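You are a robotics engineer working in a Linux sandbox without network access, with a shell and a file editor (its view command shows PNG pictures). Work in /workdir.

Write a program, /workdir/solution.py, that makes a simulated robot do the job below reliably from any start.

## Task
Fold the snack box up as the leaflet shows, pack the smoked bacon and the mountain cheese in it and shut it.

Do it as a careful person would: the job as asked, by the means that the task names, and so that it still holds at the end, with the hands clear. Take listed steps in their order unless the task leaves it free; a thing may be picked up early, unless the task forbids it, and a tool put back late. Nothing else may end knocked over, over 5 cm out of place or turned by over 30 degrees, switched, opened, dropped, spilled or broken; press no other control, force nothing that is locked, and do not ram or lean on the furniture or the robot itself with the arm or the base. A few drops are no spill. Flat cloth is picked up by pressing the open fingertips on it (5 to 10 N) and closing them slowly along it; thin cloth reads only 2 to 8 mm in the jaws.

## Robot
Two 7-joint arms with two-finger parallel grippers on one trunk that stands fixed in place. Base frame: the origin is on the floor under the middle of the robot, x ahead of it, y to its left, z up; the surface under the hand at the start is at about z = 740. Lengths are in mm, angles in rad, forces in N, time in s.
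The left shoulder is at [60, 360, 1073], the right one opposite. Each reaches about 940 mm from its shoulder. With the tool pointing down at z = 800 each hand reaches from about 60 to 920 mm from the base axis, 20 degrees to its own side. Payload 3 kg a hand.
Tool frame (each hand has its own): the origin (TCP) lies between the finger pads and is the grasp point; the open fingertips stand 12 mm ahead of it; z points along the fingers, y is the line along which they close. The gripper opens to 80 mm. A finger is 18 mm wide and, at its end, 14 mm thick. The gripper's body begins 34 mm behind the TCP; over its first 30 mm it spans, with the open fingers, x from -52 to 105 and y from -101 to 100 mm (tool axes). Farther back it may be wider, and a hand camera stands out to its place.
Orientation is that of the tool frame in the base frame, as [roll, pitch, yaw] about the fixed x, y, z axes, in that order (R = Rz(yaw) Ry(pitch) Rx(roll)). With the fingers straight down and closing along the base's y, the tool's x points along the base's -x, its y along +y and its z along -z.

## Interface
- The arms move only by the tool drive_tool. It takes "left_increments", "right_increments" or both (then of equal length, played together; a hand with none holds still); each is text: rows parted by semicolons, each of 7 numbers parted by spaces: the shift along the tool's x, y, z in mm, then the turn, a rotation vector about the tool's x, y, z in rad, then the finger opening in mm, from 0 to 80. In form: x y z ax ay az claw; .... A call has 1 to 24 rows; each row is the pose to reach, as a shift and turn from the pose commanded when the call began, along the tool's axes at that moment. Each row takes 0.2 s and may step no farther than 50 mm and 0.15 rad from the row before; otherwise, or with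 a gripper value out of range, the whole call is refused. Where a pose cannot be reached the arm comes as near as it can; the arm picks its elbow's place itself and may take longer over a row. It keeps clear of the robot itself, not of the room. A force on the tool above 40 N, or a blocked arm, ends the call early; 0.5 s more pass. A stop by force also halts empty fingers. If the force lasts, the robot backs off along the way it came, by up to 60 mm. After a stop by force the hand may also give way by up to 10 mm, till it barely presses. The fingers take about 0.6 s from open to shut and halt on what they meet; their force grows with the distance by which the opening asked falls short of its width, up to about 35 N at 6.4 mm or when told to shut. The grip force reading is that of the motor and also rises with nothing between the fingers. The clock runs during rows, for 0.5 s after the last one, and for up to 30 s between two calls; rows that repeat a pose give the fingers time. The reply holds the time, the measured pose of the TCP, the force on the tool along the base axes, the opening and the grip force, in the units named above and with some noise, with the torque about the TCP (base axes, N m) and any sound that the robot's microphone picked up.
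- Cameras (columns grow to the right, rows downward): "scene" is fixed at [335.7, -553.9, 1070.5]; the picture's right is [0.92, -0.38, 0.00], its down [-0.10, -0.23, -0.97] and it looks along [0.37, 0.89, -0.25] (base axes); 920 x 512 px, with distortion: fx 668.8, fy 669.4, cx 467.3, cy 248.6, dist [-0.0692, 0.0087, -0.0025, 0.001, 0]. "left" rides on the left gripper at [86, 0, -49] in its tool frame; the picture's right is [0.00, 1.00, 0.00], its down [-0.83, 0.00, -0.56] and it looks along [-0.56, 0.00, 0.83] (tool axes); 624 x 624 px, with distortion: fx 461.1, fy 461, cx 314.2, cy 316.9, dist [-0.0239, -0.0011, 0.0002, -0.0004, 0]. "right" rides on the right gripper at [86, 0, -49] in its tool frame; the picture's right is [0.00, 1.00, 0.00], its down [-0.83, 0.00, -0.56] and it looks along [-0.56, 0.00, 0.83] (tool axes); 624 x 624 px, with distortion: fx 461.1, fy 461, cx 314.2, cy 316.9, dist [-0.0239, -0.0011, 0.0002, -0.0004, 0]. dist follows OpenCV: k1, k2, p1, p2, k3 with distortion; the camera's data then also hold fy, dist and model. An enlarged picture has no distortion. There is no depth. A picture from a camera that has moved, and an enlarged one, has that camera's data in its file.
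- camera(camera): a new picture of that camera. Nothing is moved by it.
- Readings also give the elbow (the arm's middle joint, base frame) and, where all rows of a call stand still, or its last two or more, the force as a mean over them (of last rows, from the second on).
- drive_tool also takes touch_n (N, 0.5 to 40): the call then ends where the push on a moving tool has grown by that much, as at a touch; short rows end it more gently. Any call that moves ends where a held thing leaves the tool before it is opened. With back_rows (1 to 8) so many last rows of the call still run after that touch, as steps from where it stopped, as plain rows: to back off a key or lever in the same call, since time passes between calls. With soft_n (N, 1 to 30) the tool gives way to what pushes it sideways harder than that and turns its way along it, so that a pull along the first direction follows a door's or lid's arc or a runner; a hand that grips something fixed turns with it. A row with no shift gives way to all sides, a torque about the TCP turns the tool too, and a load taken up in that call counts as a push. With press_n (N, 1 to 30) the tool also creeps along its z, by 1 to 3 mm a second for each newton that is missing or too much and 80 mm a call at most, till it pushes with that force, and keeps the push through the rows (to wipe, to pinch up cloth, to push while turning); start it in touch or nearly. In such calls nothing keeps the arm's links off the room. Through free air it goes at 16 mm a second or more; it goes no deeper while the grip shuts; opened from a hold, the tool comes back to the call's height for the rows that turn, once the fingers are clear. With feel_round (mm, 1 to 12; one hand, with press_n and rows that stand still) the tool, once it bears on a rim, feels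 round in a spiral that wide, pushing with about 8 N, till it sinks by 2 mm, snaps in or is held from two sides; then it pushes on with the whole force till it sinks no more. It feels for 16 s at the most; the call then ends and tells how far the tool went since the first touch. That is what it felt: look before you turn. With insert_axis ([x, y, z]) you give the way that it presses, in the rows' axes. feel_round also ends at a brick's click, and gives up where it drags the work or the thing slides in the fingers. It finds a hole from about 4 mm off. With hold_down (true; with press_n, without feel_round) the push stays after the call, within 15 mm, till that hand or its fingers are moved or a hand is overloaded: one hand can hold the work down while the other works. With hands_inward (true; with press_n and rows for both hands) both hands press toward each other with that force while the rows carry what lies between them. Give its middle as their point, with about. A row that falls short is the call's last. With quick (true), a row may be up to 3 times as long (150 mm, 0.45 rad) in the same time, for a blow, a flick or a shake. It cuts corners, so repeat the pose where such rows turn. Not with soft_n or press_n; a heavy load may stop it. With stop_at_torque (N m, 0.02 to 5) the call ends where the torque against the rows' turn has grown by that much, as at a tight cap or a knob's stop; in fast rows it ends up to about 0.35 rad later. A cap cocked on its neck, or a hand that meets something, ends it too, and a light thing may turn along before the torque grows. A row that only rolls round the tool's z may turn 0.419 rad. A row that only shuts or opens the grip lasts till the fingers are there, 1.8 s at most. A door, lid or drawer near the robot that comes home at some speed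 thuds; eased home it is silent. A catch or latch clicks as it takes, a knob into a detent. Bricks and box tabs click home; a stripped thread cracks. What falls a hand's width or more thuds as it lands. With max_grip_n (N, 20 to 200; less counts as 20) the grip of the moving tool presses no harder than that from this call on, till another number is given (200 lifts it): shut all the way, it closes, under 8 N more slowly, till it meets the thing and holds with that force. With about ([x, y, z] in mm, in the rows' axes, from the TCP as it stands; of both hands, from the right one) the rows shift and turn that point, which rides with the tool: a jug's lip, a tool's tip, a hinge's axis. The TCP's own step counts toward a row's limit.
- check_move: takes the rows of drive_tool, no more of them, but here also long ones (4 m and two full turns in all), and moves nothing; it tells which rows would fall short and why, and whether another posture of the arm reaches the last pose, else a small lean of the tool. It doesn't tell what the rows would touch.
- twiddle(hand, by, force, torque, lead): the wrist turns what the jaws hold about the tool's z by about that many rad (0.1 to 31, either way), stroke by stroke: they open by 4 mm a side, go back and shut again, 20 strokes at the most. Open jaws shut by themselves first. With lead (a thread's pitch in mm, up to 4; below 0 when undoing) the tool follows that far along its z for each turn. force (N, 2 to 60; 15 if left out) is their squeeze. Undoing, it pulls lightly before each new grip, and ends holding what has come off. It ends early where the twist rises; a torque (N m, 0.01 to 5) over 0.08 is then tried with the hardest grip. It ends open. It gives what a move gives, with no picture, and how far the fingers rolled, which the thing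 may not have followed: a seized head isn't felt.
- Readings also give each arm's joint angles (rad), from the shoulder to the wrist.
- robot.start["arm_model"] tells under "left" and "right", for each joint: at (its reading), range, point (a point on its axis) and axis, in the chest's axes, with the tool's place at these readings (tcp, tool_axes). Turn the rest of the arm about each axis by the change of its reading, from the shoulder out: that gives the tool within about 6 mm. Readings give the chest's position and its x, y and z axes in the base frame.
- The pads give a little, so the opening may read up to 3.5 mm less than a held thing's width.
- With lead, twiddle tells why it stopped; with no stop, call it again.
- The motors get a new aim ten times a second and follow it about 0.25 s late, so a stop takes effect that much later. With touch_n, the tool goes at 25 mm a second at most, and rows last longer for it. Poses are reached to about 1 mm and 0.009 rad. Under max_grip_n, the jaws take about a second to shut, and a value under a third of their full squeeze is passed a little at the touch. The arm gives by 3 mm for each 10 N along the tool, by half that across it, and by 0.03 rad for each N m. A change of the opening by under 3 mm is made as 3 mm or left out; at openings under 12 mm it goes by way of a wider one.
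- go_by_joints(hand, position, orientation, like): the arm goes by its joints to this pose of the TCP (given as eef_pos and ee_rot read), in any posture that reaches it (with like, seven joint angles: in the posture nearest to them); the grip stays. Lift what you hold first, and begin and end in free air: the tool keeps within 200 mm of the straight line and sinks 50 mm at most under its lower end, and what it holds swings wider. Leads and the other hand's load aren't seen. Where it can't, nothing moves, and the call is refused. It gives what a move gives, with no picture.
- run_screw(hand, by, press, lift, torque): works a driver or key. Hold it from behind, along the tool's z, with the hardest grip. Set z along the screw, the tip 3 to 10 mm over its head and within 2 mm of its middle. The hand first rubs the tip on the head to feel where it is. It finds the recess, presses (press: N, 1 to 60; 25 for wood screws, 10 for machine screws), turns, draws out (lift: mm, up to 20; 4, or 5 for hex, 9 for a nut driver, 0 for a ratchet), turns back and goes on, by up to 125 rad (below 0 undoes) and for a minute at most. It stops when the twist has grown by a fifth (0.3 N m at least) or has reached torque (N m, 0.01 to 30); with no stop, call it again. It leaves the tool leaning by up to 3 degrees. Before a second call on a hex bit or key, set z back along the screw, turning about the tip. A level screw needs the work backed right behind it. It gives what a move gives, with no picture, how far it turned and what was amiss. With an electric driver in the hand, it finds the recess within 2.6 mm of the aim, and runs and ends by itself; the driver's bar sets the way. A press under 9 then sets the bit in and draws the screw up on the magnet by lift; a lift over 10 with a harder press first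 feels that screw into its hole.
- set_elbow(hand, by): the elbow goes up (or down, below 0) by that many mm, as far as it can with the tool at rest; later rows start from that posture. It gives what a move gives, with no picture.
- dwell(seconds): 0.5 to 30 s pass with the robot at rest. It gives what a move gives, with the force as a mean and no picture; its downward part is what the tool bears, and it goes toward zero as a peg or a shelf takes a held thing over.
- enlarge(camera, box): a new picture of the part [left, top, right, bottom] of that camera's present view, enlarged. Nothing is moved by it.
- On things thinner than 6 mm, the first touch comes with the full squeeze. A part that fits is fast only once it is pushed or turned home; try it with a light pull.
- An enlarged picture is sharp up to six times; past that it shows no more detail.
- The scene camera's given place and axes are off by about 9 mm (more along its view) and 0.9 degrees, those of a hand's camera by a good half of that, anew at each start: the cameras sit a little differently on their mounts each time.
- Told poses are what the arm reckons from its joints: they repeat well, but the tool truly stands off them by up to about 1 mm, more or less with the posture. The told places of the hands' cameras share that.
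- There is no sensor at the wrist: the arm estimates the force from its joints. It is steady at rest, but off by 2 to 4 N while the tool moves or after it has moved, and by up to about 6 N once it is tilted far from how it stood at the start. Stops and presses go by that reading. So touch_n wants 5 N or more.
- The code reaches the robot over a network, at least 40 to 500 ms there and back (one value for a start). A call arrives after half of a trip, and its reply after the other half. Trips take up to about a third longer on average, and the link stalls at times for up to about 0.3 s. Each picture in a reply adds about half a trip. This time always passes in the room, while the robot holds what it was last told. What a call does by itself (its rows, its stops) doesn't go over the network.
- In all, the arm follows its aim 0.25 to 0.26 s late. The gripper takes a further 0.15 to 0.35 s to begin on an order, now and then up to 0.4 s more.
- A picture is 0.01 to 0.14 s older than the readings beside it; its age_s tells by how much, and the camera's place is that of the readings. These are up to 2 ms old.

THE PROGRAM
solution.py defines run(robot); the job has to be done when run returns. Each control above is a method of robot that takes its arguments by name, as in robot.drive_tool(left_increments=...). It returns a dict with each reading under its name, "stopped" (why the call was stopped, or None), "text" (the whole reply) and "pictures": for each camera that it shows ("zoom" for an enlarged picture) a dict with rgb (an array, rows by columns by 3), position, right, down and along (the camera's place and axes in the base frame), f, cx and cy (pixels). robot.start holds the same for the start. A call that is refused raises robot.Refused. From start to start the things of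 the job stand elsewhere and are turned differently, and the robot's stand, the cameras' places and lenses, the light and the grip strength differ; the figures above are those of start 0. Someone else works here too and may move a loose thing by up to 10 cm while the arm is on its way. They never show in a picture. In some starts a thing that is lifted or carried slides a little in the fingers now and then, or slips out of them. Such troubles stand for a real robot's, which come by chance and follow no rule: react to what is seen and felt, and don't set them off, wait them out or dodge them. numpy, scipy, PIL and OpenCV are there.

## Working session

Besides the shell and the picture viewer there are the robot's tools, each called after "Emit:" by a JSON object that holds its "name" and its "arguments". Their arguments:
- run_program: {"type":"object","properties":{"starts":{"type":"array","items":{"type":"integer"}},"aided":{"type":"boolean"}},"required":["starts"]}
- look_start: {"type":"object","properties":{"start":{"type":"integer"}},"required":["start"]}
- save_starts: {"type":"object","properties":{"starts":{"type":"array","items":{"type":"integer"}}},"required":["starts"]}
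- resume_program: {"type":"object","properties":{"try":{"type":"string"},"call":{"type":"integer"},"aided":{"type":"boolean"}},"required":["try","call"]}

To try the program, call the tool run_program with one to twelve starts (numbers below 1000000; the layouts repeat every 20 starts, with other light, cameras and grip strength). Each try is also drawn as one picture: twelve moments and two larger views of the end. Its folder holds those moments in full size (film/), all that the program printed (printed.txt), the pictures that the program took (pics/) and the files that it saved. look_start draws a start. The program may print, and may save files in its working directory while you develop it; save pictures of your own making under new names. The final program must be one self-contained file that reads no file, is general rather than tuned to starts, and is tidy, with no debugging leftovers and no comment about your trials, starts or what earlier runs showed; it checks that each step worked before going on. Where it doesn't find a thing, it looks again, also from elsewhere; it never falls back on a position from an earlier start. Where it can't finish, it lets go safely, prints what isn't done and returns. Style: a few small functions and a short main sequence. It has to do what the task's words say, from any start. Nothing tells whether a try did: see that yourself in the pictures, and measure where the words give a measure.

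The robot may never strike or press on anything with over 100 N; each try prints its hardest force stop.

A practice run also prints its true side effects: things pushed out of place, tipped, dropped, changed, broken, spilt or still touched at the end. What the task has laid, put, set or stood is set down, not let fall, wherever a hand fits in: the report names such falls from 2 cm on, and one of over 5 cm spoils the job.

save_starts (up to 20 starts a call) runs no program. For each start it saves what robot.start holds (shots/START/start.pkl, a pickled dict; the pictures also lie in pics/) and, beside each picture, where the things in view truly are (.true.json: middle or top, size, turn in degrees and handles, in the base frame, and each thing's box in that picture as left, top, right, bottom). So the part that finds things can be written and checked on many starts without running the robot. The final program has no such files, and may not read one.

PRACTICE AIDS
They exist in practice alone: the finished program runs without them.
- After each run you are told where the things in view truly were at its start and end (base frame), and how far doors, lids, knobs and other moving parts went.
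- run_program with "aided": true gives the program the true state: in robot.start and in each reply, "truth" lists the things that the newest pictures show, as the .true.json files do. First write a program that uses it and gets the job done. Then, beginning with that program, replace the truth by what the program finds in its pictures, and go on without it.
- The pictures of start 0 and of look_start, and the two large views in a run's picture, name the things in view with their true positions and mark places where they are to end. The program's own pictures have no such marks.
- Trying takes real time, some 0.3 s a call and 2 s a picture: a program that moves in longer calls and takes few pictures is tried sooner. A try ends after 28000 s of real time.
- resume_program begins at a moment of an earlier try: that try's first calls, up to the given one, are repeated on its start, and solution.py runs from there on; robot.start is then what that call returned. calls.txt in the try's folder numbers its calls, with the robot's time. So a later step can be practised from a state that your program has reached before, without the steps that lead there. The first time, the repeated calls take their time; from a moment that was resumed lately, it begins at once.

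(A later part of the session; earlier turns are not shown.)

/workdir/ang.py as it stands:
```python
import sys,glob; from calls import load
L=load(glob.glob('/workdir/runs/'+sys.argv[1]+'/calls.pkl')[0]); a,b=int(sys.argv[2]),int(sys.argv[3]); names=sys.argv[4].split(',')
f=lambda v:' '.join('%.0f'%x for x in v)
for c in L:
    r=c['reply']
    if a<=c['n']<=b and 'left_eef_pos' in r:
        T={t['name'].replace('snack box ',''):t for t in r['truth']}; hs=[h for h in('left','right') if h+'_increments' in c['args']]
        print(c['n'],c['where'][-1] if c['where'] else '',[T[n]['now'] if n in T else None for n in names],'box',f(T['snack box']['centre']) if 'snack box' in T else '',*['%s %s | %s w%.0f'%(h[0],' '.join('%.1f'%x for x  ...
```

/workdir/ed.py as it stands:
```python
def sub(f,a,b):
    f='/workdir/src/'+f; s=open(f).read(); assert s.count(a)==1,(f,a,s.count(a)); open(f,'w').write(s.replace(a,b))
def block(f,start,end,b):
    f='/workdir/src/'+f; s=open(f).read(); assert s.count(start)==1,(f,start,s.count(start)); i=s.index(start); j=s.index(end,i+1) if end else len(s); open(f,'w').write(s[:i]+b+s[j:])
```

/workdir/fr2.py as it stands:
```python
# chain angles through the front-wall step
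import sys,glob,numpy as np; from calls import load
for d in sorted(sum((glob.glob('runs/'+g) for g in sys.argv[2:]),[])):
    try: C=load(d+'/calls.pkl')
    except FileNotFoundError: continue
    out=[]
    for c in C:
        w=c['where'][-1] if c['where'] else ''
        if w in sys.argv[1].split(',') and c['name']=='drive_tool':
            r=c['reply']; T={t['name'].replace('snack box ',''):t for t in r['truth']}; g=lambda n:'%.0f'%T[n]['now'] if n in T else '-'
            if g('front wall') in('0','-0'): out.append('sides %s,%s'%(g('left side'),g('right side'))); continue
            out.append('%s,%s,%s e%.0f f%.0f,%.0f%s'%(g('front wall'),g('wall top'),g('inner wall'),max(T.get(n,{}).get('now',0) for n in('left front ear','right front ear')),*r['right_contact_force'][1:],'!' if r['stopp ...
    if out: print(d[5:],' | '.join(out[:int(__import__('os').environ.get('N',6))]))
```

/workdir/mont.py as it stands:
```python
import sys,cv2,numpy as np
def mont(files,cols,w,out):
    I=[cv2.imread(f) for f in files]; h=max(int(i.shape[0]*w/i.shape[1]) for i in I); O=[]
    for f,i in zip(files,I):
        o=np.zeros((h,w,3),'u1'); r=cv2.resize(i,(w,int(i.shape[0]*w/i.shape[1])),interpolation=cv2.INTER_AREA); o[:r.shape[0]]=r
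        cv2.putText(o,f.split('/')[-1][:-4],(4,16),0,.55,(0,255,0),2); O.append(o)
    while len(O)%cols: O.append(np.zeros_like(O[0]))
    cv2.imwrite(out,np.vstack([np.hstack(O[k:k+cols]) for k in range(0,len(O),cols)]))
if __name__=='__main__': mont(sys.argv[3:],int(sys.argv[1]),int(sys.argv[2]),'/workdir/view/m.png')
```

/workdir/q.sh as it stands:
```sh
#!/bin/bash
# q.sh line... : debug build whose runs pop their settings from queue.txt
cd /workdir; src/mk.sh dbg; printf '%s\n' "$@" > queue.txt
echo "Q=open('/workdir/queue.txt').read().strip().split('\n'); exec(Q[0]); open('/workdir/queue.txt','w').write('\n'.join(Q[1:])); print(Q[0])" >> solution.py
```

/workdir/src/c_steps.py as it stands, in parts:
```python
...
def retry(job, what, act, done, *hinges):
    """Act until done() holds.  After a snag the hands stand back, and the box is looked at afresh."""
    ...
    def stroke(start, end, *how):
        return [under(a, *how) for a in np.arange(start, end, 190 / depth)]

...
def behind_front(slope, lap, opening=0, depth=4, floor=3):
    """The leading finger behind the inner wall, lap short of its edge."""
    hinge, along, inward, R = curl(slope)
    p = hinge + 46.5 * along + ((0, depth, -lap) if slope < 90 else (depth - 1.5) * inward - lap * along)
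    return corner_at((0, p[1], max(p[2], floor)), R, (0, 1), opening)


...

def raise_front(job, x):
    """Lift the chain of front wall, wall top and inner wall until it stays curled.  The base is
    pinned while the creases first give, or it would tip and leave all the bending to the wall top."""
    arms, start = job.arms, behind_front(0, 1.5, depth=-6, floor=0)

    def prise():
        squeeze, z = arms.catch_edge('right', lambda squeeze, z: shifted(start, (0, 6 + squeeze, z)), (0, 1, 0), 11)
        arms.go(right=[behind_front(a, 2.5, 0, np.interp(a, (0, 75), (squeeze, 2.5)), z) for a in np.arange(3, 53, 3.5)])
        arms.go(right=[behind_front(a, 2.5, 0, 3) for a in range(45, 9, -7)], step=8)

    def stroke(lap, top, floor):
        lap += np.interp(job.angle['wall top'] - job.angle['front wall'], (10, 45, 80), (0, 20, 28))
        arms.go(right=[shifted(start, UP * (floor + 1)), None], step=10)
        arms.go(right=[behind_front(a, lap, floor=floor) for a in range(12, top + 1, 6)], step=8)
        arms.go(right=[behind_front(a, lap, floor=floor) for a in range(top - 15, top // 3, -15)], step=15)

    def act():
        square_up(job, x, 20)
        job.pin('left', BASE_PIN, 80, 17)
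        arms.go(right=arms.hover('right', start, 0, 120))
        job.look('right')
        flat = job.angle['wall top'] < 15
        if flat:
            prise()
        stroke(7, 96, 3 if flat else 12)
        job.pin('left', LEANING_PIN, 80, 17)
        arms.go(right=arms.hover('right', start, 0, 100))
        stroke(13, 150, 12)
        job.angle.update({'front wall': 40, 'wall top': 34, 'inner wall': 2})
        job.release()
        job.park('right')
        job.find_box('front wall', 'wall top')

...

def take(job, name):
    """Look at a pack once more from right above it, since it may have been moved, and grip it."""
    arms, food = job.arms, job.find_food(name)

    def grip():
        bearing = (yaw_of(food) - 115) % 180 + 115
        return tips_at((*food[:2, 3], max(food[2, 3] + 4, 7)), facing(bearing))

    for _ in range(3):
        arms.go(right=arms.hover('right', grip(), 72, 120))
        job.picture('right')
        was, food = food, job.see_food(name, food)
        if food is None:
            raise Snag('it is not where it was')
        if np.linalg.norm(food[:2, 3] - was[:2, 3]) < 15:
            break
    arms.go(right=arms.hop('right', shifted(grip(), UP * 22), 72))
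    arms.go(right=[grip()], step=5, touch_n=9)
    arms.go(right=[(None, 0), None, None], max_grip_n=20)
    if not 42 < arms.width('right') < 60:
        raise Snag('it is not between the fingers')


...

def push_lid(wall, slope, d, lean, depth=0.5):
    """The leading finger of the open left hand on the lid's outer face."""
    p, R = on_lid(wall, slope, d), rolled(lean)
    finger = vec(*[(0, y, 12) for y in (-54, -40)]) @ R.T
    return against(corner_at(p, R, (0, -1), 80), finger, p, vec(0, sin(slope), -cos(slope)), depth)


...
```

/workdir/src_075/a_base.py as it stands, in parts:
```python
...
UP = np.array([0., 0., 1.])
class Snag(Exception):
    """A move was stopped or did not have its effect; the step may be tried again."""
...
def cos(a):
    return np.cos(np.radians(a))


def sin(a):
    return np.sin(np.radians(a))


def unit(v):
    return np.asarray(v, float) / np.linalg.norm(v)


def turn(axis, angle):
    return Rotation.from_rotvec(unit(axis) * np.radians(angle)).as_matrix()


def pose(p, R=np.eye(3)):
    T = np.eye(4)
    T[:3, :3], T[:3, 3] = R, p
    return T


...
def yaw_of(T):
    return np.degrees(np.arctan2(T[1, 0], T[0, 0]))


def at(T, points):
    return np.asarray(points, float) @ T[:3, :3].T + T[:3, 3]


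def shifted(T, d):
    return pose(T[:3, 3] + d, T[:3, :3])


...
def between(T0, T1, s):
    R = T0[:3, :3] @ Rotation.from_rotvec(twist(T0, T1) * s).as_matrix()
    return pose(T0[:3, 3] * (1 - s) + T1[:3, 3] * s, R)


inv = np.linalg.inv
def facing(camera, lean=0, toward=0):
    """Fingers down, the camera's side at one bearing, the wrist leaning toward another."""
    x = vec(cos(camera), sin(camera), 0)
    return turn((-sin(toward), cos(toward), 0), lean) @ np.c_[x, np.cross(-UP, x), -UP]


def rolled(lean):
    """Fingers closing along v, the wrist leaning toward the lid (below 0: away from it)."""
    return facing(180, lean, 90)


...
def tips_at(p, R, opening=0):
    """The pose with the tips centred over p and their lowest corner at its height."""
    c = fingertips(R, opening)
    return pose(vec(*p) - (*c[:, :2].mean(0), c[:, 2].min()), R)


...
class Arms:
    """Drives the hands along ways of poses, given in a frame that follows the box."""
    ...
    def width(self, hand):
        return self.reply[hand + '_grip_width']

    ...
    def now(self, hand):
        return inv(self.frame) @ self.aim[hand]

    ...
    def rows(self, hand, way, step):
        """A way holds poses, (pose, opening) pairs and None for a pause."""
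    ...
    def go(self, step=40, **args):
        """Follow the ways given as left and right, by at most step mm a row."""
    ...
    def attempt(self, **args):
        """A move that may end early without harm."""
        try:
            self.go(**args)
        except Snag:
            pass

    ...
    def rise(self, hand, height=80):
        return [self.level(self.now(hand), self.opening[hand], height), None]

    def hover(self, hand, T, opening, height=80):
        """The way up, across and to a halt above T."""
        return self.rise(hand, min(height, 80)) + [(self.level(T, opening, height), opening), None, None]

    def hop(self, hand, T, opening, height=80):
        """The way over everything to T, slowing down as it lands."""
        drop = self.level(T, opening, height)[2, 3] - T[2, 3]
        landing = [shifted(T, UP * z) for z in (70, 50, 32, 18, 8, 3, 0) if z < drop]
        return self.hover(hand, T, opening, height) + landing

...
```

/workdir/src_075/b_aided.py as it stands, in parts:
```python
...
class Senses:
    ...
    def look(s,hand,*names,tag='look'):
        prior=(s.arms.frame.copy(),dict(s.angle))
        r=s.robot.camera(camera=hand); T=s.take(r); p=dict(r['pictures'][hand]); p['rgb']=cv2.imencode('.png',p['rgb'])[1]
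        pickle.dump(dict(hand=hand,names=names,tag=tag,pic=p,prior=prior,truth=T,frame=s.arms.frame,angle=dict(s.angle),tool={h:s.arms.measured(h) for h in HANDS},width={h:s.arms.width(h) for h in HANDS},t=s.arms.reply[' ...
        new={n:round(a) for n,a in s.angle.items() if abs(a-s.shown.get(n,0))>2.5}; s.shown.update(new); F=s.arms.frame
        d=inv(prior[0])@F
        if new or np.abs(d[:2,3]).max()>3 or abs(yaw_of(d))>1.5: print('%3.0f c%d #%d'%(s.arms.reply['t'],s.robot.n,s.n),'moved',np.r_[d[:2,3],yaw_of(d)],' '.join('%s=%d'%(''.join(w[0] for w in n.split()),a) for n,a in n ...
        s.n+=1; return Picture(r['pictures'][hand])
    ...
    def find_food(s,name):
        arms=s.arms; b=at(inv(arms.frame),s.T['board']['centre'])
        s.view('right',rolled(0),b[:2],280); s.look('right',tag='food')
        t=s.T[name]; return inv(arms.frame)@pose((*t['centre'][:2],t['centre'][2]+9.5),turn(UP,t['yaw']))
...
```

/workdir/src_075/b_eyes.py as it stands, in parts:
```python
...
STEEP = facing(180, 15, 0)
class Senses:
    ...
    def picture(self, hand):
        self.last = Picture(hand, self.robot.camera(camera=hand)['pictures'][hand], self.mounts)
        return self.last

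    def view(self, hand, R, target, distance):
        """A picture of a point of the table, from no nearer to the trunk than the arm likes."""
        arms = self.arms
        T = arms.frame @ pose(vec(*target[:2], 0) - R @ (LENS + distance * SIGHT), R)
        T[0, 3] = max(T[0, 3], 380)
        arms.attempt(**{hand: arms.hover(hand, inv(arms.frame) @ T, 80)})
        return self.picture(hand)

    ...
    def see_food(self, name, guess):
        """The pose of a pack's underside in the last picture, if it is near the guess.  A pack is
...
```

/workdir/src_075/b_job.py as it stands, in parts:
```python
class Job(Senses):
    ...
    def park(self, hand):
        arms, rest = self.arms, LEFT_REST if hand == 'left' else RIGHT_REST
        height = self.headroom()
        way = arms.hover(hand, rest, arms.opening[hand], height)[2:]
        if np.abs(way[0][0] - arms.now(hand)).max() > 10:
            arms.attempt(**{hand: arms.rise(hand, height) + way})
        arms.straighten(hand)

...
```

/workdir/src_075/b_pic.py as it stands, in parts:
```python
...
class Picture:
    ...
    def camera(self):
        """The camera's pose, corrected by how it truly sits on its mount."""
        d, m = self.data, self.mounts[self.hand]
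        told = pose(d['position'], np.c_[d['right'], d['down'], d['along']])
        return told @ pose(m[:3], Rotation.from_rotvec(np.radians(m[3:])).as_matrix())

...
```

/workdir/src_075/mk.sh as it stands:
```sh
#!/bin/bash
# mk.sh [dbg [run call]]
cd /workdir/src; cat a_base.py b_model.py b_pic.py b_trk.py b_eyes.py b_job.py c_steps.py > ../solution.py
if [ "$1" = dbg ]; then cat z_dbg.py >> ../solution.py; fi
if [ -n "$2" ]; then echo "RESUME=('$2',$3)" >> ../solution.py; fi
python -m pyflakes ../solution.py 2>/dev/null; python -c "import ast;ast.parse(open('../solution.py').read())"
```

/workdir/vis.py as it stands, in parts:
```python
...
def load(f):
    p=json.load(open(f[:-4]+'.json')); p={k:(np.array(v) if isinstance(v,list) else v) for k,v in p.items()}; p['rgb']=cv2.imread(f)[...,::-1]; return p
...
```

View /workdir/view/m.png

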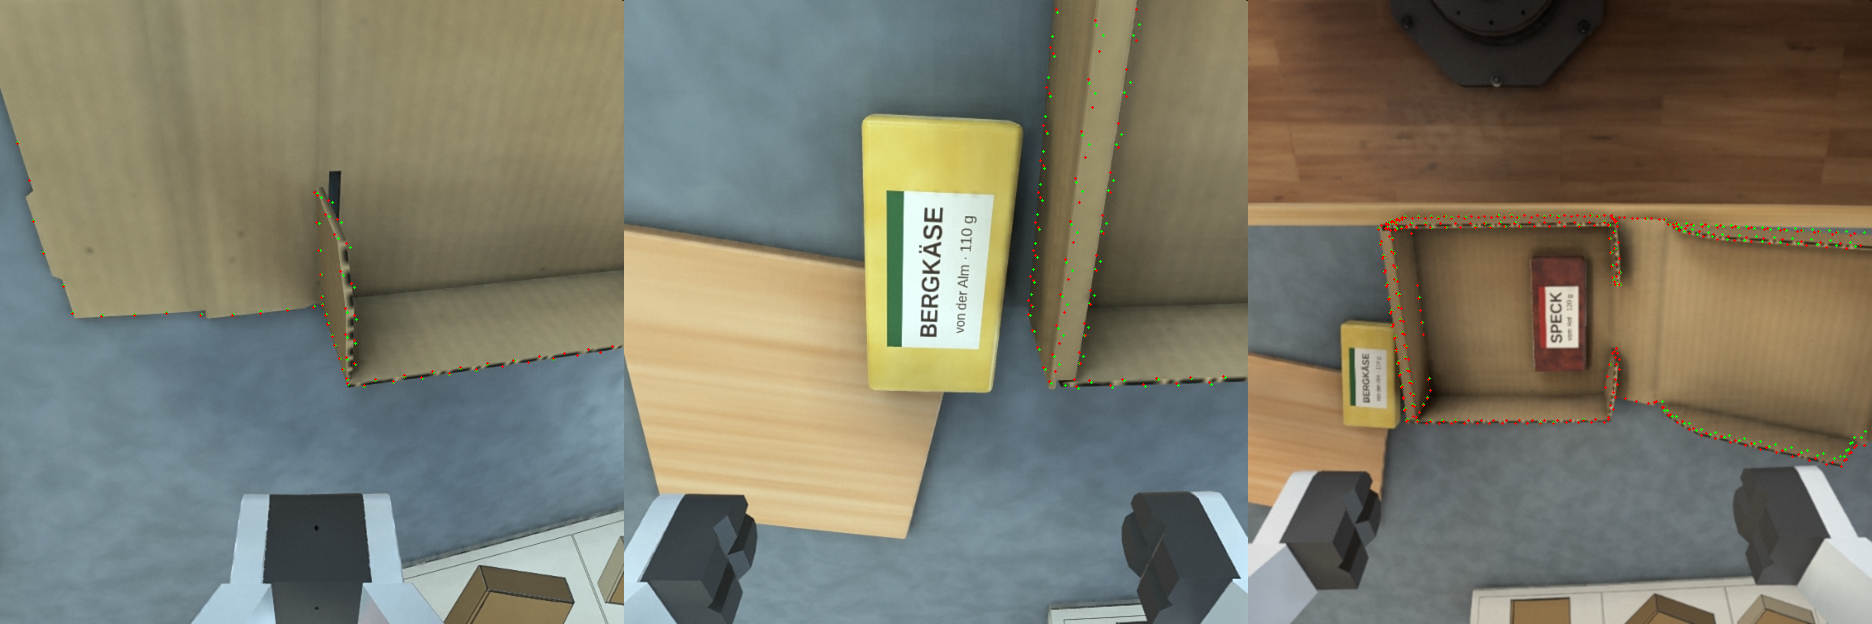

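```bash
cd /workdir && ls runs/076_start204/pics/*.png | sed 's/.*\///' | tail -22 | tr '\n' ' '; echo; sed -n '135,200p' runs/076_start204/calls.txt | awk '{printf "%s:%s%s ",$1,$2,($4=="drive_tool"?"":"-"$4)}'; echo; python ang.py 077_start204 143 195 'front wall,wall top,inner wall,back wall' | cut -c1-150
```

```text
118_left.png 126_left.png 135_left.png 143_left.png 145_left.png 152_left.png 160_right.png 167_right.png 169_right.png 177_right.png 185_right.png 211_left.png 218_right.png 237_left.png 244_right.png 262_left.png 269_right.png 287_left.png 294_right.png 312_left.png 318_right.png 337_left.png 
135:337.8-camera 136:341.6 137:347.2 138:348.1 139:352.8-dwell 140:354.9 141:356.9 142:357.1-camera 143:360.0 144:362.3 145:365.2 146:367.5 147:368.6 148:370.7 149:370.9-camera 150:374.2 151:375.6 152:378.6 153:381.5 154:382.6 155:386.4 156:389.1 157:390.4 158:394.3 159:396.5 160:398.6 161:400.5 162:405.6 163:407.9 164:408.9 165:410.8 166:413.5 167:419.1 168:421.0 169:424.1 170:426.2 171:428.3 172:432.2 173:432.4-camera 174:441.1 175:445.0 176:447.3 177:448.3 178:450.2 179:450.4-camera 180:453.9 181:457.9 182:460.0 183:462.1 184:464.1 185:469.2 186:471.5 187:472.4 188:474.4 189:477.1 190:482.6 191:483.5 192:486.7 193:488.8 194:490.9 195:494.9 196:495.1-camera 197:503.3 198:507.3 199:509.6 200:510.7 
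144 release [0.0, -0.0, 0.0, -0.0] box 540 270 742 l 545.4 400.7 853.5 | 0 -1 1 w80 r 473.3 146.5 874.9 | -1 1 -0 w0
145 park [0.0, -0.0, 0.0, -0.0] box 540 270 742 r 529.7 10.7 882.1 | 0 1 1 w0
146 hold [0.0, -0.0, 0.0, -0.0] box 540 270 742 l 545.6 385.4 762.4 | 1 -0 0 w80
147 hold [0.0, -0.0, 0.0, -0.0] box 540 270 741 l 545.6 385.3 755.8 | 1 1 12 w80
148 hold [0.0, -0.0, 0.0, -0.0] box 540 270 741 l 545.5 385.3 755.7 | -1 1 17 w80
149 raise_front [0.0, -0.0, 0.0, -0.0] box 540 270 741 r 530.5 52.1 871.8 | 2 -0 -0 w0
151 catch_edge [0.0, -0.0, 0.0, -0.0] box 540 270 741 r 531.3 51.4 761.7 | 0 -1 0 w0
152 catch_edge [0.0, -0.0, 0.0, -0.0] box 540 270 741 r 530.7 51.5 756.1 | 1 0 0 w0
153 catch_edge [0.0, -0.0, 0.0, -0.0] box 540 270 741 r 530.5 51.5 752.3 | -0 -1 5 w0
154 catch_edge [0.0, -0.0, 0.0, -0.0] box 540 270 741 r 531.9 60.4 753.1 | -1 -10 4 w0
155 catch_edge [0.0, -0.0, 0.0, -0.0] box 540 270 741 r 531.9 60.5 753.1 | -2 -10 5 w0
156 prise [17.8, 19.4, 13.9, -0.0] box 540 271 741 r 532.9 81.2 807.6 | -1 -8 1 w0
157 prise [2.1, 5.2, 0.5, -0.0] box 540 271 741 r 531.4 60.7 762.3 | -0 0 1 w0
158 stroke [2.1, 5.0, 0.4, -0.0] box 540 271 741 r 530.6 51.7 755.9 | 0 -1 -1 w0
159 stroke [5.1, 6.2, 0.9, -0.0] box 540 271 741 r 531.6 62.4 765.8 | -0 -5 0 w0
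160 stroke [10.5, 13.6, 7.6, -0.0] box 540 271 741 r 531.7 69.4 786.2 | -0 -6 -0 w0
161 stroke [16.2, 23.1, 14.1, -0.0] box 540 271 741 r 532.1 82.6 805.2 | 0 -8 1 w0
162 stroke [18.7, 43.1, 14.1, -0.0] box 540 271 741 r 533.0 100.4 816.8 | 1 -4 -0 w0
163 stroke [25.1, 54.7, 13.5, -0.0] box 540 271 741 r 533.5 117.3 823.6 | -0 -4 1 w0
164 stroke [28.9, 57.2, 13.1, -0.0] box 540 271 741 r 533.5 123.0 825.3 | 1 -2 2 w0
165 stroke [17.1, 46.0, 7.2, -0.0] box 540 271 741 r 532.0 95.2 813.7 | 1 -1 0 w0
166 stroke [8.1, 35.2, 3.9, -0.0] box 540 271 741 r 531.4 76.5 794.7 | -1 -2 1 w0
167 stroke [5.1, 31.8, 2.8, -0.0] box 540 271 741 r 531.4 71.9 787.0 | -1 -2 1 w0
168 release [8.9, 27.2, 1.3, -0.0] box 540 271 742 l 542.6 385.0 852.4 | -1 -1 0 w80 r 531.1 72.6 851.9 | 1 -1 0 w0
169 park [8.9, 27.2, 1.3, -0.0] box 540 271 742 r 528.5 9.6 881.5 | -1 -1 0 w0
170 hold [8.9, 27.2, 1.3, -0.0] box 540 271 742 l 545.3 401.8 765.0 | 1 -0 2 w80
171 hold [8.9, 27.2, 1.3, -0.0] box 540 271 741 l 544.8 401.7 758.0 | 0 -3 15 w80
172 hold [8.9, 27.2, 1.3, -0.0] box 540 271 741 l 544.8 401.7 758.0 | 2 -3 17 w80
173 raise_front [8.9, 27.2, 1.3, -0.0] box 540 271 741 r 530.0 52.0 852.5 | -0 0 0 w0
174 stroke [8.9, 27.2, 1.3, -0.0] box 540 271 741 r 530.4 51.8 824.0 | 0 -0 1 w0
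175 stroke [8.9, 27.2, 1.3, -0.0] box 540 271 741 r 529.8 51.9 794.6 | 1 0 1 w0
176 stroke [8.9, 27.2, 1.3, -0.0] box 540 271 741 r 530.3 51.1 765.7 | -1 0 0 w0
177 stroke [8.9, 27.2, 1.3, -0.0] box 540 271 741 r 530.1 51.1 765.7 | -1 0 0 w0
178 stroke [8.9, 27.2, 1.3, -0.0] box 540 271 741 r 530.1 64.1 764.7 | 0 -1 0 w0
179 stroke [10.7, 27.5, 1.3, -0.0] box 540 271 741 r 530.5 72.2 781.4 | -1 -2 -1 w0
180 stroke [16.5, 36.1, 3.4, 0.6] box 540 271 743 r 531.3 84.8 799.3 | 1 -2 -1 w0
181 stroke [21.8, 45.7, 6.4, 0.7] box 540 271 743 r 531.9 101.0 811.0 | -1 -1 1 w0
182 stroke [28.4, 52.9, 8.5, 0.9] box 540 271 743 r 533.0 117.2 818.5 | -2 -2 1 w0
183 stroke [43.4, 55.7, 8.8, -0.0] box 540 271 741 r 533.4 134.1 821.2 | -1 -1 1 w0
184 stroke [57.2, 57.0, 9.3, -0.0] box 540 271 741 r 534.3 151.5 821.9 | 0 -3 2 w0
185 stroke [66.8, 57.6, 9.2, -0.0] box 540 271 741 r 534.5 163.6 820.3 | -2 -2 3 w0
186 stroke [78.6, 55.7, 8.6, -0.0] box 540 271 741 r 535.1 177.2 817.5 | -0 -2 2 w0
187 stroke [91.9, 52.3, 5.8, -0.0] box 540 271 741 r 535.5 190.9 814.5 | -1 -1 5 w0
188 stroke [64.1, 55.8, 8.4, -0.0] box 540 271 741 r 534.7 158.0 821.0 | -0 1 4 w0
189 stroke [55.7, 32.8, 2.0, 0.1] box 540 271 742 r 533.4 130.7 820.0 | -0 -1 -0 w0
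190 stroke [45.1, 31.1, 1.6, -0.0] box 540 271 741 r 532.6 110.7 815.4 | 0 0 -0 w0
191 stroke [44.0, 30.6, 1.5, -0.0] box 540 271 741 r 532.0 90.1 803.6 | 1 -0 0 w0
192 release [44.0, 30.6, 1.5, -0.0] box 539 271 742 l 543.0 401.1 855.3 | 0 -2 1 w80 r 531.8 90.5 852.6 | -0 0 -1 w0
193 park [44.0, 30.6, 1.5, -0.0] box 539 271 742 r 528.7 10.2 882.2 | 0 -0 -1 w0
194 view [44.0, 30.6, 1.5, -0.0] box 539 271 742 l 486.9 321.9 1036.6 | -0 -1 -0 w80
```

```bash
cd /workdir && python mont.py 3 624 runs/076_start204/pics/{185_right,211_left,218_right}.png && cat > solution.py <<'E'
def run(robot):
    r=robot.camera(camera='right'); T={t['name'].replace('snack box ',''):t for t in r['truth']+robot.start['truth']}
    s=robot.start
    print([(n,T[n]['now']) for n in ('front wall','wall top','inner wall','back wall','left front ear','right front ear','left side','right side') if n in T],T['snack box'],[(s[h+'_eef_pos'],s[h+'_contact_force']) for h in ('left','right')])
E
```

```text
(no output)
```

View /workdir/view/m.png

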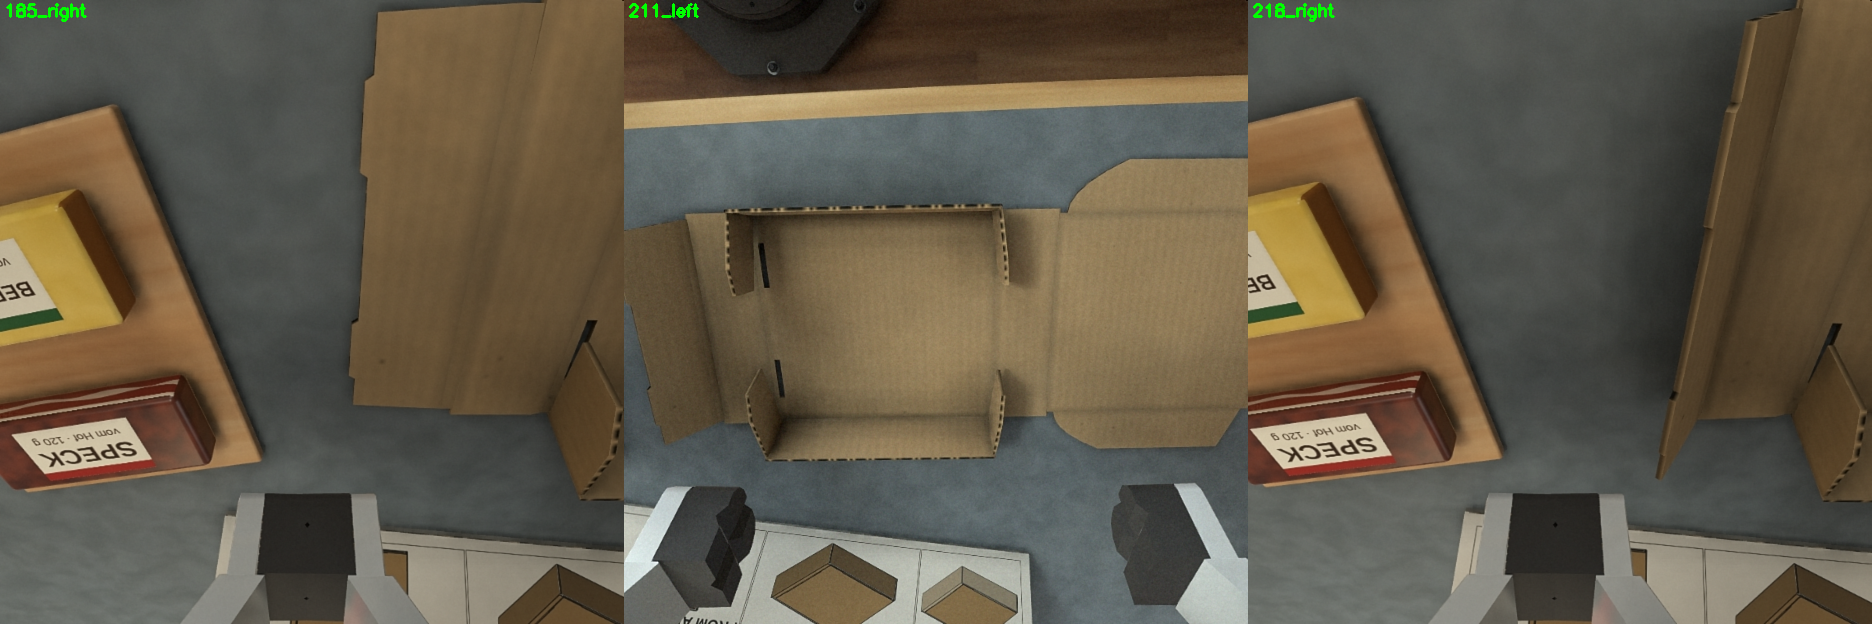

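Emit:
{"name": "resume_program", "arguments": {"try": "076_start204", "call": 155, "aided": true}}

```text
start 204: the program ran to its end; ended at 387 s after 1 calls; force stops 0; side effects: snack box is still touched; snack box inner is still touched; snack box lid is still touched; picture: runs/078_start204/film.png
truly, at the start (base frame, mm): snack box middle [559.0, 274.0, 741.0], turned 10.0 degrees; smoked bacon middle [622.0, -63.0, 757.0], turned -80.0 degrees; snack box inside top [559.0, 275.0, 743.0], turned 10.0 degrees; mountain cheese middle [532.0, -79.0, 757.0], turned -80.0 degrees; snack box back wall middle [539.0, 393.0, 741.0], turned to -0.0 degrees (shut 90.0, open 0.0); snack box left back ear middle [425.0, 373.0, 741.0], turned to 0.0 degrees (shut 90.0, open 0.0); snack box left side middle [445.0, 254.0, 741.0], turned to 0.0 degrees (shut 90.0, open 0.0); picnic board middle [577.0, -71.0, 744.0], turned -80.0 degrees; snack box right back ear middle [653.0, 411.0, 741.0], turned to 0.0 degrees (shut 90.0, open 0.0); snack box lid middle [520.0, 506.0, 741.0], turned to 0.0 degrees (shut 90.0, open 0.0); snack box right side middle [673.0, 293.0, 741.0], turned to 0.0 degrees (shut 90.0, open 0.0); snack box left lid wing middle [415.0, 492.0, 741.0], turned to 0.0 degrees (shut 90.0, open 0.0); snack box front wall middle [579.0, 154.0, 741.0], turned to -0.0 degrees (shut 90.0, open 0.0); snack box right lid wing middle [623.0, 527.0, 741.0], turned to 0.0 degrees (shut 90.0, open 0.0); snack box left front ear middle [465.0, 134.0, 741.0], turned to -0.0 degrees (shut 90.0, open 0.0); snack box inner wall middle [588.0, 101.0, 741.0], turned to 0.0 degrees (shut 90.0, open 0.0)
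truly, at the end (base frame, mm): snack box middle [539.0, 272.0, 741.0], turned -2.0 degrees; smoked bacon middle [622.0, -63.0, 757.0], turned -80.0 degrees; snack box inside top [539.0, 274.0, 743.0], turned -2.0 degrees; mountain cheese middle [532.0, -79.0, 757.0], turned -80.0 degrees; snack box back wall middle [542.0, 393.0, 741.0], turned to -0.0 degrees (shut 90.0, open 0.0); snack box inner wall middle [534.0, 110.0, 778.0], turned to 14.1 degrees (shut 90.0, open 0.0); snack box wall top middle [535.0, 127.0, 758.0], turned to 19.3 degrees (shut 90.0, open 0.0); snack box left back ear middle [473.0, 370.0, 769.0], turned to 83.7 degrees (shut 90.0, open 0.0); snack box right back ear middle [612.0, 366.0, 771.0], turned to 84.2 degrees (shut 90.0, open 0.0); snack box front wall middle [536.0, 153.0, 749.0], turned to 17.6 degrees (shut 90.0, open 0.0); snack box left front ear middle [470.0, 179.0, 770.0], turned to 85.7 degrees (shut 90.0, open 0.0); snack box lid middle [545.0, 508.0, 741.0], turned to 0.0 degrees (shut 90.0, open 0.0); snack box right front ear middle [604.0, 174.0, 771.0], turned to 84.1 degrees (shut 90.0, open 0.0); snack box left side middle [444.0, 275.0, 765.0], turned to 81.4 degrees (shut 90.0, open 0.0); snack box right side middle [635.0, 269.0, 765.0], turned to 78.0 degrees (shut 90.0, open 0.0); snack box right lid wing middle [651.0, 509.0, 742.0], turned to 0.1 degrees (shut 90.0, open 0.0)
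truly, parts that move: snack box back wall turns from 90 (shut) to 0 (open) degrees: -0 at the start, -0 to 0.1 on the way, -0 at the end; snack box left back ear turns from 90 (shut) to 0 (open) degrees: 0 at the start, -23.8 to 143.3 on the way, 83.7 at the end; snack box left side turns from 90 (shut) to 0 (open) degrees: 0 at the start, 0 to 145.4 on the way, 81.4 at the end; snack box right back ear turns from 90 (shut) to 0 (open) degrees: 0 at the start, -12.6 to 145.5 on the way, 84.2 at the end; snack box lid turns from 90 (shut) to 0 (open) degrees: 0 at the start, -0.1 to 0 on the way, 0 at the end; snack box right side turns from 90 (shut) to 0 (open) degrees: 0 at the start, 0 to 140.5 on the way, 78 at the end; snack box left lid wing turns from 90 (shut) to 0 (open) degrees: 0 at the start, 0 to 0.1 on the way, 0.1 at the end; snack box front wall turns from 90 (shut) to 0 (open) degrees: -0 at the start, -0 to 17.6 on the way, 17.6 at the end
[('front wall', 17.6), ('wall top', 19.1), ('inner wall', 14.1), ('back wall', -0.0), ('left front ear', 85.7), ('right front ear', 84.1), ('left side', 81.4), ('right side', 78.0)] {'name': 'snack box', 'centre': [539.0, 272.0, 741.0], 'size': [183.0, 193.0, 3.0], 'yaw': -2.0, 'tilt': 0, 'foot_top_z': [740.0, 743.0]} [([542.5, 387.5, 755.7], [-0.1, 3.9, 16.6]), ([532.6, 82.4, 807.3], [-0.3, -6.2, 1.3])]
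```

```bash
cd /workdir && cat > lap.py <<'E'
# chain angles and the finger's true overlap through raise_front
import sys,glob,numpy as np; from calls import load
s=lambda a:np.sin(np.radians(a))
for d in sorted(sum((glob.glob('runs/'+g) for g in sys.argv[1:]),[])):
    try: C=load(d+'/calls.pkl')
    except FileNotFoundError: continue
    out=[]
    for c in C:
        w=c['where'][-1] if c['where'] else ''
        if w in('prise','stroke','pull','pull_front') and c['name']=='drive_tool':
            r=c['reply']; T={t['name'].replace('snack box ',''):t for t in r['truth']}
            a=[T[n]['now'] if n in T else np.nan for n in('front wall','wall top','inner wall')]; q=np.cumsum(a)
            z=1.5+48.1*s(q[0])+6.9*s(q[1])+46.5*s(q[2])
            out.append('%.0f,%.0f,%.0f L%.1f%s'%(*a,z-(r['right_eef_pos'][2]-752),'!' if r['stopped'] else '')+(' f%.0f,%.0f w%.0f'%(*r['right_contact_force'][1:],r['right_grip_width']) if 'pull' in w else ''))
    if out: print(d[5:].replace('_start','/'),' | '.join(out))
E
python lap.py '075_*' 077_start1018 '074_*'
```

```text
074/15 15,26,14 L1.0 | 0,9,1 L0.5 | 0,9,1 L6.4 | 28,60,13 L4.2 | 3,34,3 L3.7 | 9,28,1 L28.1 | 68,57,9 L16.8 | 92,52,6 L13.8 | 44,30,2 L35.4
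075/11 17,20,14 L0.8 | 2,6,1 L0.6 | 2,6,1 L6.6 | 28,58,14 L4.5 | 4,33,4 L4.3 | 9,27,1 L27.8 | 68,56,9 L16.7 | 92,52,6 L13.3 | 44,30,2 L34.7
075/20 15,22,14 L0.5 | 0,8,1 L-0.3 | 0,7,1 L4.7 | 27,61,13 L3.5 | 2,35,3 L3.1 | 8,28,1 L27.3 | 66,59,9 L15.9 | 91,55,6 L12.8 | 43,31,2 L34.7
075/21 20,18,14 L2.5 | 4,4,1 L2.3 | 4,4,0 L7.6 | 31,55,14 L5.8 | 7,30,3 L5.2 | 10,25,1 L28.0 | 67,55,10 L17.5 | 91,52,7 L15.0 | 43,29,2 L33.4
075/23 19,19,14 L1.3 | 3,5,0 L0.4 | 3,5,0 L6.3 | 30,58,13 L4.4 | 4,33,3 L4.3 | 10,27,1 L29.2 | 72,52,8 L18.7 | 93,50,7 L15.7 | 45,28,2 L34.6
075/25 16,22,14 L0.8 | 1,7,1 L0.1 | 1,7,1 L6.8 | 28,59,14 L4.2 | 5,32,3 L4.3 | 9,27,1 L28.7 | 62,62,9 L14.5 | 87,61,7 L9.6 | 41,34,2 L33.5
075/26 17,21,14 L1.3 | 2,7,1 L0.9 | 1,6,1 L6.6 | 28,60,13 L4.9 | 5,32,3 L5.0 | 9,28,1 L28.8 | 70,54,8 L18.3 | 92,51,6 L15.2 | 44,29,1 L35.5
075/28 18,19,14 L1.1 | 3,5,0 L0.8 | 3,5,0 L7.7 | 30,56,14 L6.0 | 6,30,3 L5.2 | 10,26,1 L27.9 | 68,55,10 L17.6 | 92,52,7 L14.3 | 44,29,2 L34.4
075/29 20,16,14 L1.3 | 5,3,1 L2.7 | 5,2,1 L9.0 | 33,52,14 L6.8 | 8,28,3 L6.6 | 11,23,1 L28.1 | 66,58,10 L16.2 | 90,55,7 L12.7 | 42,30,2 L32.9
075/35 17,20,14 L1.1 | 2,6,1 L0.5 | 2,6,0 L6.6 | 29,59,12 L3.8 | 4,33,3 L3.8 | 9,27,1 L28.3 | 66,60,10 L16.3 | 91,55,6 L12.9 | 43,31,2 L35.1
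075/39 19,17,14 L1.5 | 4,3,0 L1.2 | 4,3,0 L7.6 | 30,55,14 L5.0 | 7,28,2 L4.9 | 9,25,1 L27.1 | 69,53,9 L18.4 | 92,50,8 L15.6 | 44,27,2 L34.0
077/1018 17,20,14 L1.1 | 2,6,1 L0.8 | 2,6,1 L7.4 | 5,7,1 L3.2 | 11,13,6 L3.3 | 17,23,13 L3.6 | 19,41,14 L3.2 | 26,54,13 L3.5 | 28,58,12 L4.5 | 17,46,7 L3.4 | 8,35,4 L3.7 | 6,30,2 L4.1 | 8,28,1 L-30.2 | 8,28,1 L-1.1 | 8,28,1 L27.6 | 8,28,1 L27.7 | 9,28,1 L29.5 | 10,28,1 L14.8 | 16,37,3 L12.2 | 21,47,6 L11.2 | 29,54,8 L12.3 | 43,57,9 L16.4 | 56,59,9 L16.6 | 66,59,9 L16.6 | 78,58,9 L15.7 | 91,55,6 L13.4 | 62,58,9 L17.3 | 55,35,2 L26.4 | 44,32,2 L24.3 | 44,32,2 L36.0
```

```bash
cd /workdir && python - <<'E'
from ed import *
sub('c_steps.py',"""        lap += np.interp(job.angle['wall top'] - job.angle['front wall'], (10, 45, 80), (0, 20, 28))
        arms.go(right=[shifted(start, UP * (floor + 1)), None], step=10)
        arms.go(right=[behind_front(a, lap, floor=floor) for a in range(12, top + 1, 6)], step=8)
        arms.go(right=[behind_front(a, lap, floor=floor) for a in range(top - 15, top // 3, -15)], step=15)
""","""        arms.go(right=[shifted(start, UP * floor), None], step=10)
        arms.go(right=[behind_front(a, lap, floor=floor) for a in (6, 6, *range(6, top + 1, 6))], step=8)
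        arms.go(right=[behind_front(a, lap, floor=floor) for a in range(top - 15, top // 3, -15)], step=15)
""")
sub('c_steps.py',"""        flat = job.angle['wall top'] < 15
        if flat:
            prise()
        stroke(7, 96, 3 if flat else 12)
""","""        if job.angle['wall top'] < 15:
            prise()
        if job.angle['wall top'] < job.angle['front wall'] + 25:
            stroke(7, 96, 3)
        else:
            pull_front(arms)
""")
sub('c_steps.py',"""def raise_front(job, x):""","""def pull_front(arms):
    \"\"\"Where the wall top has taken all the bending, draw the front wall up by the pinched inner wall.\"\"\"
    way = [pose((0, -97.5 - 48.1 * cos(a), 31 + 48.1 * sin(a)), rolled(0)) for a in range(10, 51, 4)]
    arms.go(right=arms.hop('right', shifted(way[0], (0, -22, 0)), 64))
    arms.go(right=[(way[0], 20), (None, 0), None, None] + way + [(None, 50), None, None], step=4, max_grip_n=20)


def raise_front(job, x):""")
E
./q.sh "RESUME=('077_start204',173); MID={'front wall':3,'wall top':40}; STOP='locking the front wall'; CHUNK={'pull_front':4}"
```

```text
(no output)
```

Emit:
{"name": "resume_program", "arguments": {"try": "076_start204", "call": 173, "aided": true}}

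```text
start 204: the program ran to its end; ended at 722 s after 120 calls; force stops 0; side effects: none; picture: runs/079_start204/film.png
truly, at the start (base frame, mm): snack box middle [559.0, 274.0, 741.0], turned 10.0 degrees; smoked bacon middle [622.0, -63.0, 757.0], turned -80.0 degrees; snack box inside top [559.0, 275.0, 743.0], turned 10.0 degrees; mountain cheese middle [532.0, -79.0, 757.0], turned -80.0 degrees; snack box back wall middle [539.0, 393.0, 741.0], turned to -0.0 degrees (shut 90.0, open 0.0); snack box left back ear middle [425.0, 373.0, 741.0], turned to 0.0 degrees (shut 90.0, open 0.0); snack box left side middle [445.0, 254.0, 741.0], turned to 0.0 degrees (shut 90.0, open 0.0); picnic board middle [577.0, -71.0, 744.0], turned -80.0 degrees; snack box right back ear middle [653.0, 411.0, 741.0], turned to 0.0 degrees (shut 90.0, open 0.0); snack box lid middle [520.0, 506.0, 741.0], turned to 0.0 degrees (shut 90.0, open 0.0); snack box right side middle [673.0, 293.0, 741.0], turned to 0.0 degrees (shut 90.0, open 0.0); snack box left lid wing middle [415.0, 492.0, 741.0], turned to 0.0 degrees (shut 90.0, open 0.0); snack box front wall middle [579.0, 154.0, 741.0], turned to -0.0 degrees (shut 90.0, open 0.0); snack box right lid wing middle [623.0, 527.0, 741.0], turned to 0.0 degrees (shut 90.0, open 0.0); snack box left front ear middle [465.0, 134.0, 741.0], turned to -0.0 degrees (shut 90.0, open 0.0); snack box inner wall middle [588.0, 101.0, 741.0], turned to 0.0 degrees (shut 90.0, open 0.0)
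truly, at the end (base frame, mm): snack box middle [536.0, 274.0, 742.0], turned -1.0 degrees; smoked bacon middle [622.0, -63.0, 757.0], turned -80.0 degrees; snack box inside top [536.0, 276.0, 743.0], turned -1.0 degrees; mountain cheese middle [532.0, -79.0, 757.0], turned -80.0 degrees; snack box wall top middle [535.0, 181.0, 790.0], turned to 88.9 degrees (shut 90.0, open 0.0); snack box left front ear middle [473.0, 181.0, 766.0], turned to 89.6 degrees (shut 90.0, open 0.0); snack box inner wall middle [535.0, 184.0, 766.0], turned to 90.3 degrees (shut 90.0, open 0.0); snack box front wall middle [535.0, 177.0, 766.0], turned to 89.4 degrees (shut 90.0, open 0.0); snack box lid flap middle [541.0, 621.0, 742.0], turned to 0.0 degrees (shut 90.0, open 0.0); snack box left side middle [445.0, 275.0, 766.0], turned to 89.2 degrees (shut 90.0, open 0.0); snack box right front ear middle [598.0, 180.0, 766.0], turned to 89.6 degrees (shut 90.0, open 0.0); snack box right side middle [628.0, 273.0, 766.0], turned to 89.2 degrees (shut 90.0, open 0.0); snack box left back ear middle [473.0, 371.0, 766.0], turned to 83.3 degrees (shut 90.0, open 0.0); snack box lid middle [539.0, 510.0, 741.0], turned to 0.0 degrees (shut 90.0, open 0.0); snack box right back ear middle [603.0, 369.0, 766.0], turned to 83.8 degrees (shut 90.0, open 0.0); snack box left lid wing middle [434.0, 515.0, 742.0], turned to 0.1 degrees (shut 90.0, open 0.0)
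truly, parts that move: snack box back wall turns from 90 (shut) to 0 (open) degrees: -0 at the start, -0 to 2.8 on the way, -0 at the end; snack box left back ear turns from 90 (shut) to 0 (open) degrees: 0 at the start, 0 to 83.7 on the way, 83.3 at the end; snack box left side turns from 90 (shut) to 0 (open) degrees: 0 at the start, 0 to 90.5 on the way, 89.2 at the end; snack box right back ear turns from 90 (shut) to 0 (open) degrees: 0 at the start, 0 to 84.2 on the way, 83.8 at the end; snack box lid turns from 90 (shut) to 0 (open) degrees: 0 at the start, 0 to 0 on the way, 0 at the end; snack box right side turns from 90 (shut) to 0 (open) degrees: 0 at the start, 0 to 91.9 on the way, 89.2 at the end; snack box left lid wing turns from 90 (shut) to 0 (open) degrees: 0 at the start, 0 to 0.1 on the way, 0.1 at the end; snack box front wall turns from 90 (shut) to 0 (open) degrees: -0 at the start, -0 to 90.6 on the way, 89.4 at the end
RESUME=('077_start204',173); MID={'front wall':3,'wall top':40}; STOP='locking the front wall'; CHUNK={'pull_front':4}
442 c178 #0 find 0.60 fw=0(4) wt=59(52)
514 c207 #2 find 0.65 fw=11(16) wt=44(40)
584 c236 #4 find 0.64 fw=12(18) wt=52(48)
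601 c242 #5 r 0.59 ERR [ 3.8  2.3 -0. ]
656 c265 #6 find 0.68 fw=34(37) wt=58(54)
  c276 lock_front/close_front stopped in row 4 (right hand): the held thing left the tool
  c285 lock_front/press_tabs heard: click, click
steps: rfw c178, lfw c265
```

```bash
cd /workdir && python lap.py '079_*'; N=20 python fr2.py roll_front,close_front '079_*'
```

```text
079/204 4,52,0 L-31.4 f-1,-0 w64 | 4,52,0 L-11.2 f0,-0 w64 | 4,52,0 L21.1 f0,1 w64 | 4,52,0 L21.2 f-1,-1 w39 | 8,75,7 L33.2 f2,-0 w3 | 10,72,6 L30.2 f3,-2 w3 | 17,70,1 L23.7 f-4,-1 w3 | 39,53,-2 L29.8 f-5,-1 w3 | 18,56,2 L12.2 f-0,0 w50 | 11,52,1 L46.4 | 34,90,5 L0.9 | 52,100,7 L-2.5 | 12,38,-1 L-0.7 | 16,40,-1 L-21.2 f0,-0 w64 | 16,40,-1 L-1.8 f0,1 w64 | 16,40,-1 L31.4 f1,0 w64 | 16,40,-1 L31.3 f0,0 w39 | 22,62,6 L45.0 f2,-2 w3 | 24,61,4 L41.1 f3,-2 w3 | 33,53,1 L35.8 f-0,-2 w3 | 46,44,-2 L33.8 f-3,-3 w3 | 26,51,1 L18.7 f1,-1 w50 | 11,54,2 L46.6 | 45,83,4 L6.4 | 68,91,5 L-0.7 | 6,51,1 L-0.1 | 18,48,0 L-14.1 f0,0 w64 | 18,48,0 L6.4 f0,1 w64 | 18,48,0 L38.4 f0,1 w64 | 18,48,0 L38.7 f0,0 w34 | 23,61,5 L46.1 f5,0 w3 | 26,59,4 L43.0 f4,-3 w3 | 35,51,2 L37.7 f1,-4 w3 | 48,41,-1 L35.7 f-1,-3 w3 | 29,48,-0 L21.2 f-0,-1 w50 | 7,67,2 L46.8 | 52,75,3 L11.7 | 80,82,4 L0.7 | 37,54,2 L33.0
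079_start204 37,54,2 e86 f2,1 | 81,75,4 e96 f-2,2 | 83,78,6 e97 f0,4 | 83,90,8 e98 f0,2 | 83,94,12 e97 f-1,8 | 84,87,30 e96 f-2,11 | 88,96,38 e90 f1,2! | 88,97,54 e90 f0,4 | 89,97,62 e90 f3,6 | 89,93,67 e90 f2,5 | 85,74,59 e89 f1,0 | 87,76,69 e89 f1,2 | 88,86,72 e90 f2,2 | 89,86,77 e90 f1,4 | 90,74,106 e90 f-2,2
```

```bash
cd /workdir && python - <<'E'
from ed import *
sub('c_steps.py',"""        if job.angle['wall top'] < job.angle['front wall'] + 25:
            stroke(7, 96, 3)
        else:
            pull_front(arms)
""","""        kinked = job.angle['wall top'] > job.angle['front wall'] + 25
        if kinked:
            pull_front(arms)
        else:
            stroke(7, 96, 3)
""")
sub('c_steps.py',"stroke(13, 150, 12)","stroke(26 if kinked else 13, 150, 12)")
block('c_steps.py','def take(job, name):','def push_lid(','''def over_food(food, z, across=True):
    """The right hand with its tips z above a pack's underside, closing across the pack or along it."""
    bearing = (yaw_of(food) + (0 if across else 90) - 115) % 180 + 115
    return tips_at(food[:3, 3] + UP * z, facing(bearing))


def sight(job, name):
    """Find a pack and look at it once more from right above, since it may have been moved."""
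    arms, food = job.arms, job.find_food(name)
    for _ in range(3):
        arms.go(right=arms.hover('right', over_food(food, 0), 72, 120))
        job.picture('right')
        was, food = food, job.see_food(name, food)
        if food is None:
            break
        if np.linalg.norm(food[:2, 3] - was[:2, 3]) < 15:
            return food
    raise Snag('it is not where it was')


def nudge(arms, food, goal):
    """Slide a pack with two fingertips on its top, where the walls leave no room to grip it."""
    T = over_food(food, 19, across=False)
    arms.go(right=arms.hop('right', shifted(T, UP * 36), 50))
    arms.attempt(right=[shifted(T, UP * -8)], step=2, touch_n=6)
    move = goal @ inv(food)
    move[2, 3] = 0
    arms.go(right=[move @ shifted(arms.now('right'), -UP)] + [None], step=5)
    arms.go(right=arms.rise('right', 90), step=15)


def carry(arms, food, seat):
    grip = over_food(food, 4)
    arms.go(right=arms.hop('right', shifted(grip, UP * 22), 72))
    arms.attempt(right=[grip], step=5, touch_n=9)
    arms.go(right=[(None, 0), None, None], max_grip_n=20)
    for way in ([], arms.hop('right', shifted(seat, UP * 14), 0, 68)):
        arms.go(right=way, step=25)
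        if not 42 < arms.width('right') < 60:
            raise Snag('it is not between the fingers')
    arms.attempt(right=[seat], step=3, touch_n=8)
    arms.go(right=[(None, arms.width('right') + 10), None, None] + arms.rise('right', 90), step=15)


def pack(job, name, v):
    """Set a pack of food down across the box at v."""
    seat = tips_at((0, v, 7), rolled(0))

    def act():
        job.park('left')
        food = sight(job, name)
        yaw, fingers = yaw_of(food), at(food, [(0, y, 0) for y in (-64, 64)])
        if np.abs(food[:2, 3]).max() < 90:
            nudge(job.arms, food, pose((0, v, 0), turn(UP, 180 * round(yaw / 180))))
        elif np.abs(fingers[:, :2]).max(1).min() < 104:
            nudge(job.arms, food, shifted(food, 30 * unit(food[:3, 3])))
        else:
            carry(job.arms, food, seat)

    def packed():
        job.park('left')
        job.view('right', STEEP, (0, v - 30), 260)
        job.look('right')
        food = job.see_food(name, seat)
        return food is not None and np.abs(food[:2, 3] - (0, v)).max() < 14 and abs(sin(yaw_of(food))) < 0.2

    retry(job, 'packing the ' + name, act, packed)


''')
E
cat >> src/z_dbg.py <<'E'
DROP=[]
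o_drive=Arms.drive
def d_drive(s,rows,n,args):
    if DROP and 'right' in rows and s.opening['right']==0 and s.width('right')>42:
        v=[T[1,3] for T,w in rows['right']]
        if max(v)>DROP[0]:
            k=next(i for i,x in enumerate(v) if x>DROP[0]); R=rows['right']; T=between(R[k-1][0],R[k][0],(DROP.pop(0)-v[k-1])/(v[k]-v[k-1]))
            R=R[:k]+[(T,0),(T,0),(T,66),(T,66),(T,66)]; o_drive(s,{'right':R},len(R),args); t=[t for t in s.reply['truth'] if 'cheese' in t['name'] or 'bacon' in t['name']]
            print('DROPPED',[(x['name'][-6:],at(inv(s.frame),x['centre']),x['yaw'],x.get('tilt'),x['foot_top_z']) for x in t]); raise Snag('dropped')
    return o_drive(s,rows,n,args)
Arms.drive=d_drive
E
grep -n "def push_lid" src/c_steps.py; ./q.sh "RESUME=('077_start204',332); DROP=[-128,-60,-128,-100]; STOP='packing the cheese'"
```

```text
458:def push_lid(wall, slope, d, lean, depth=0.5):
```

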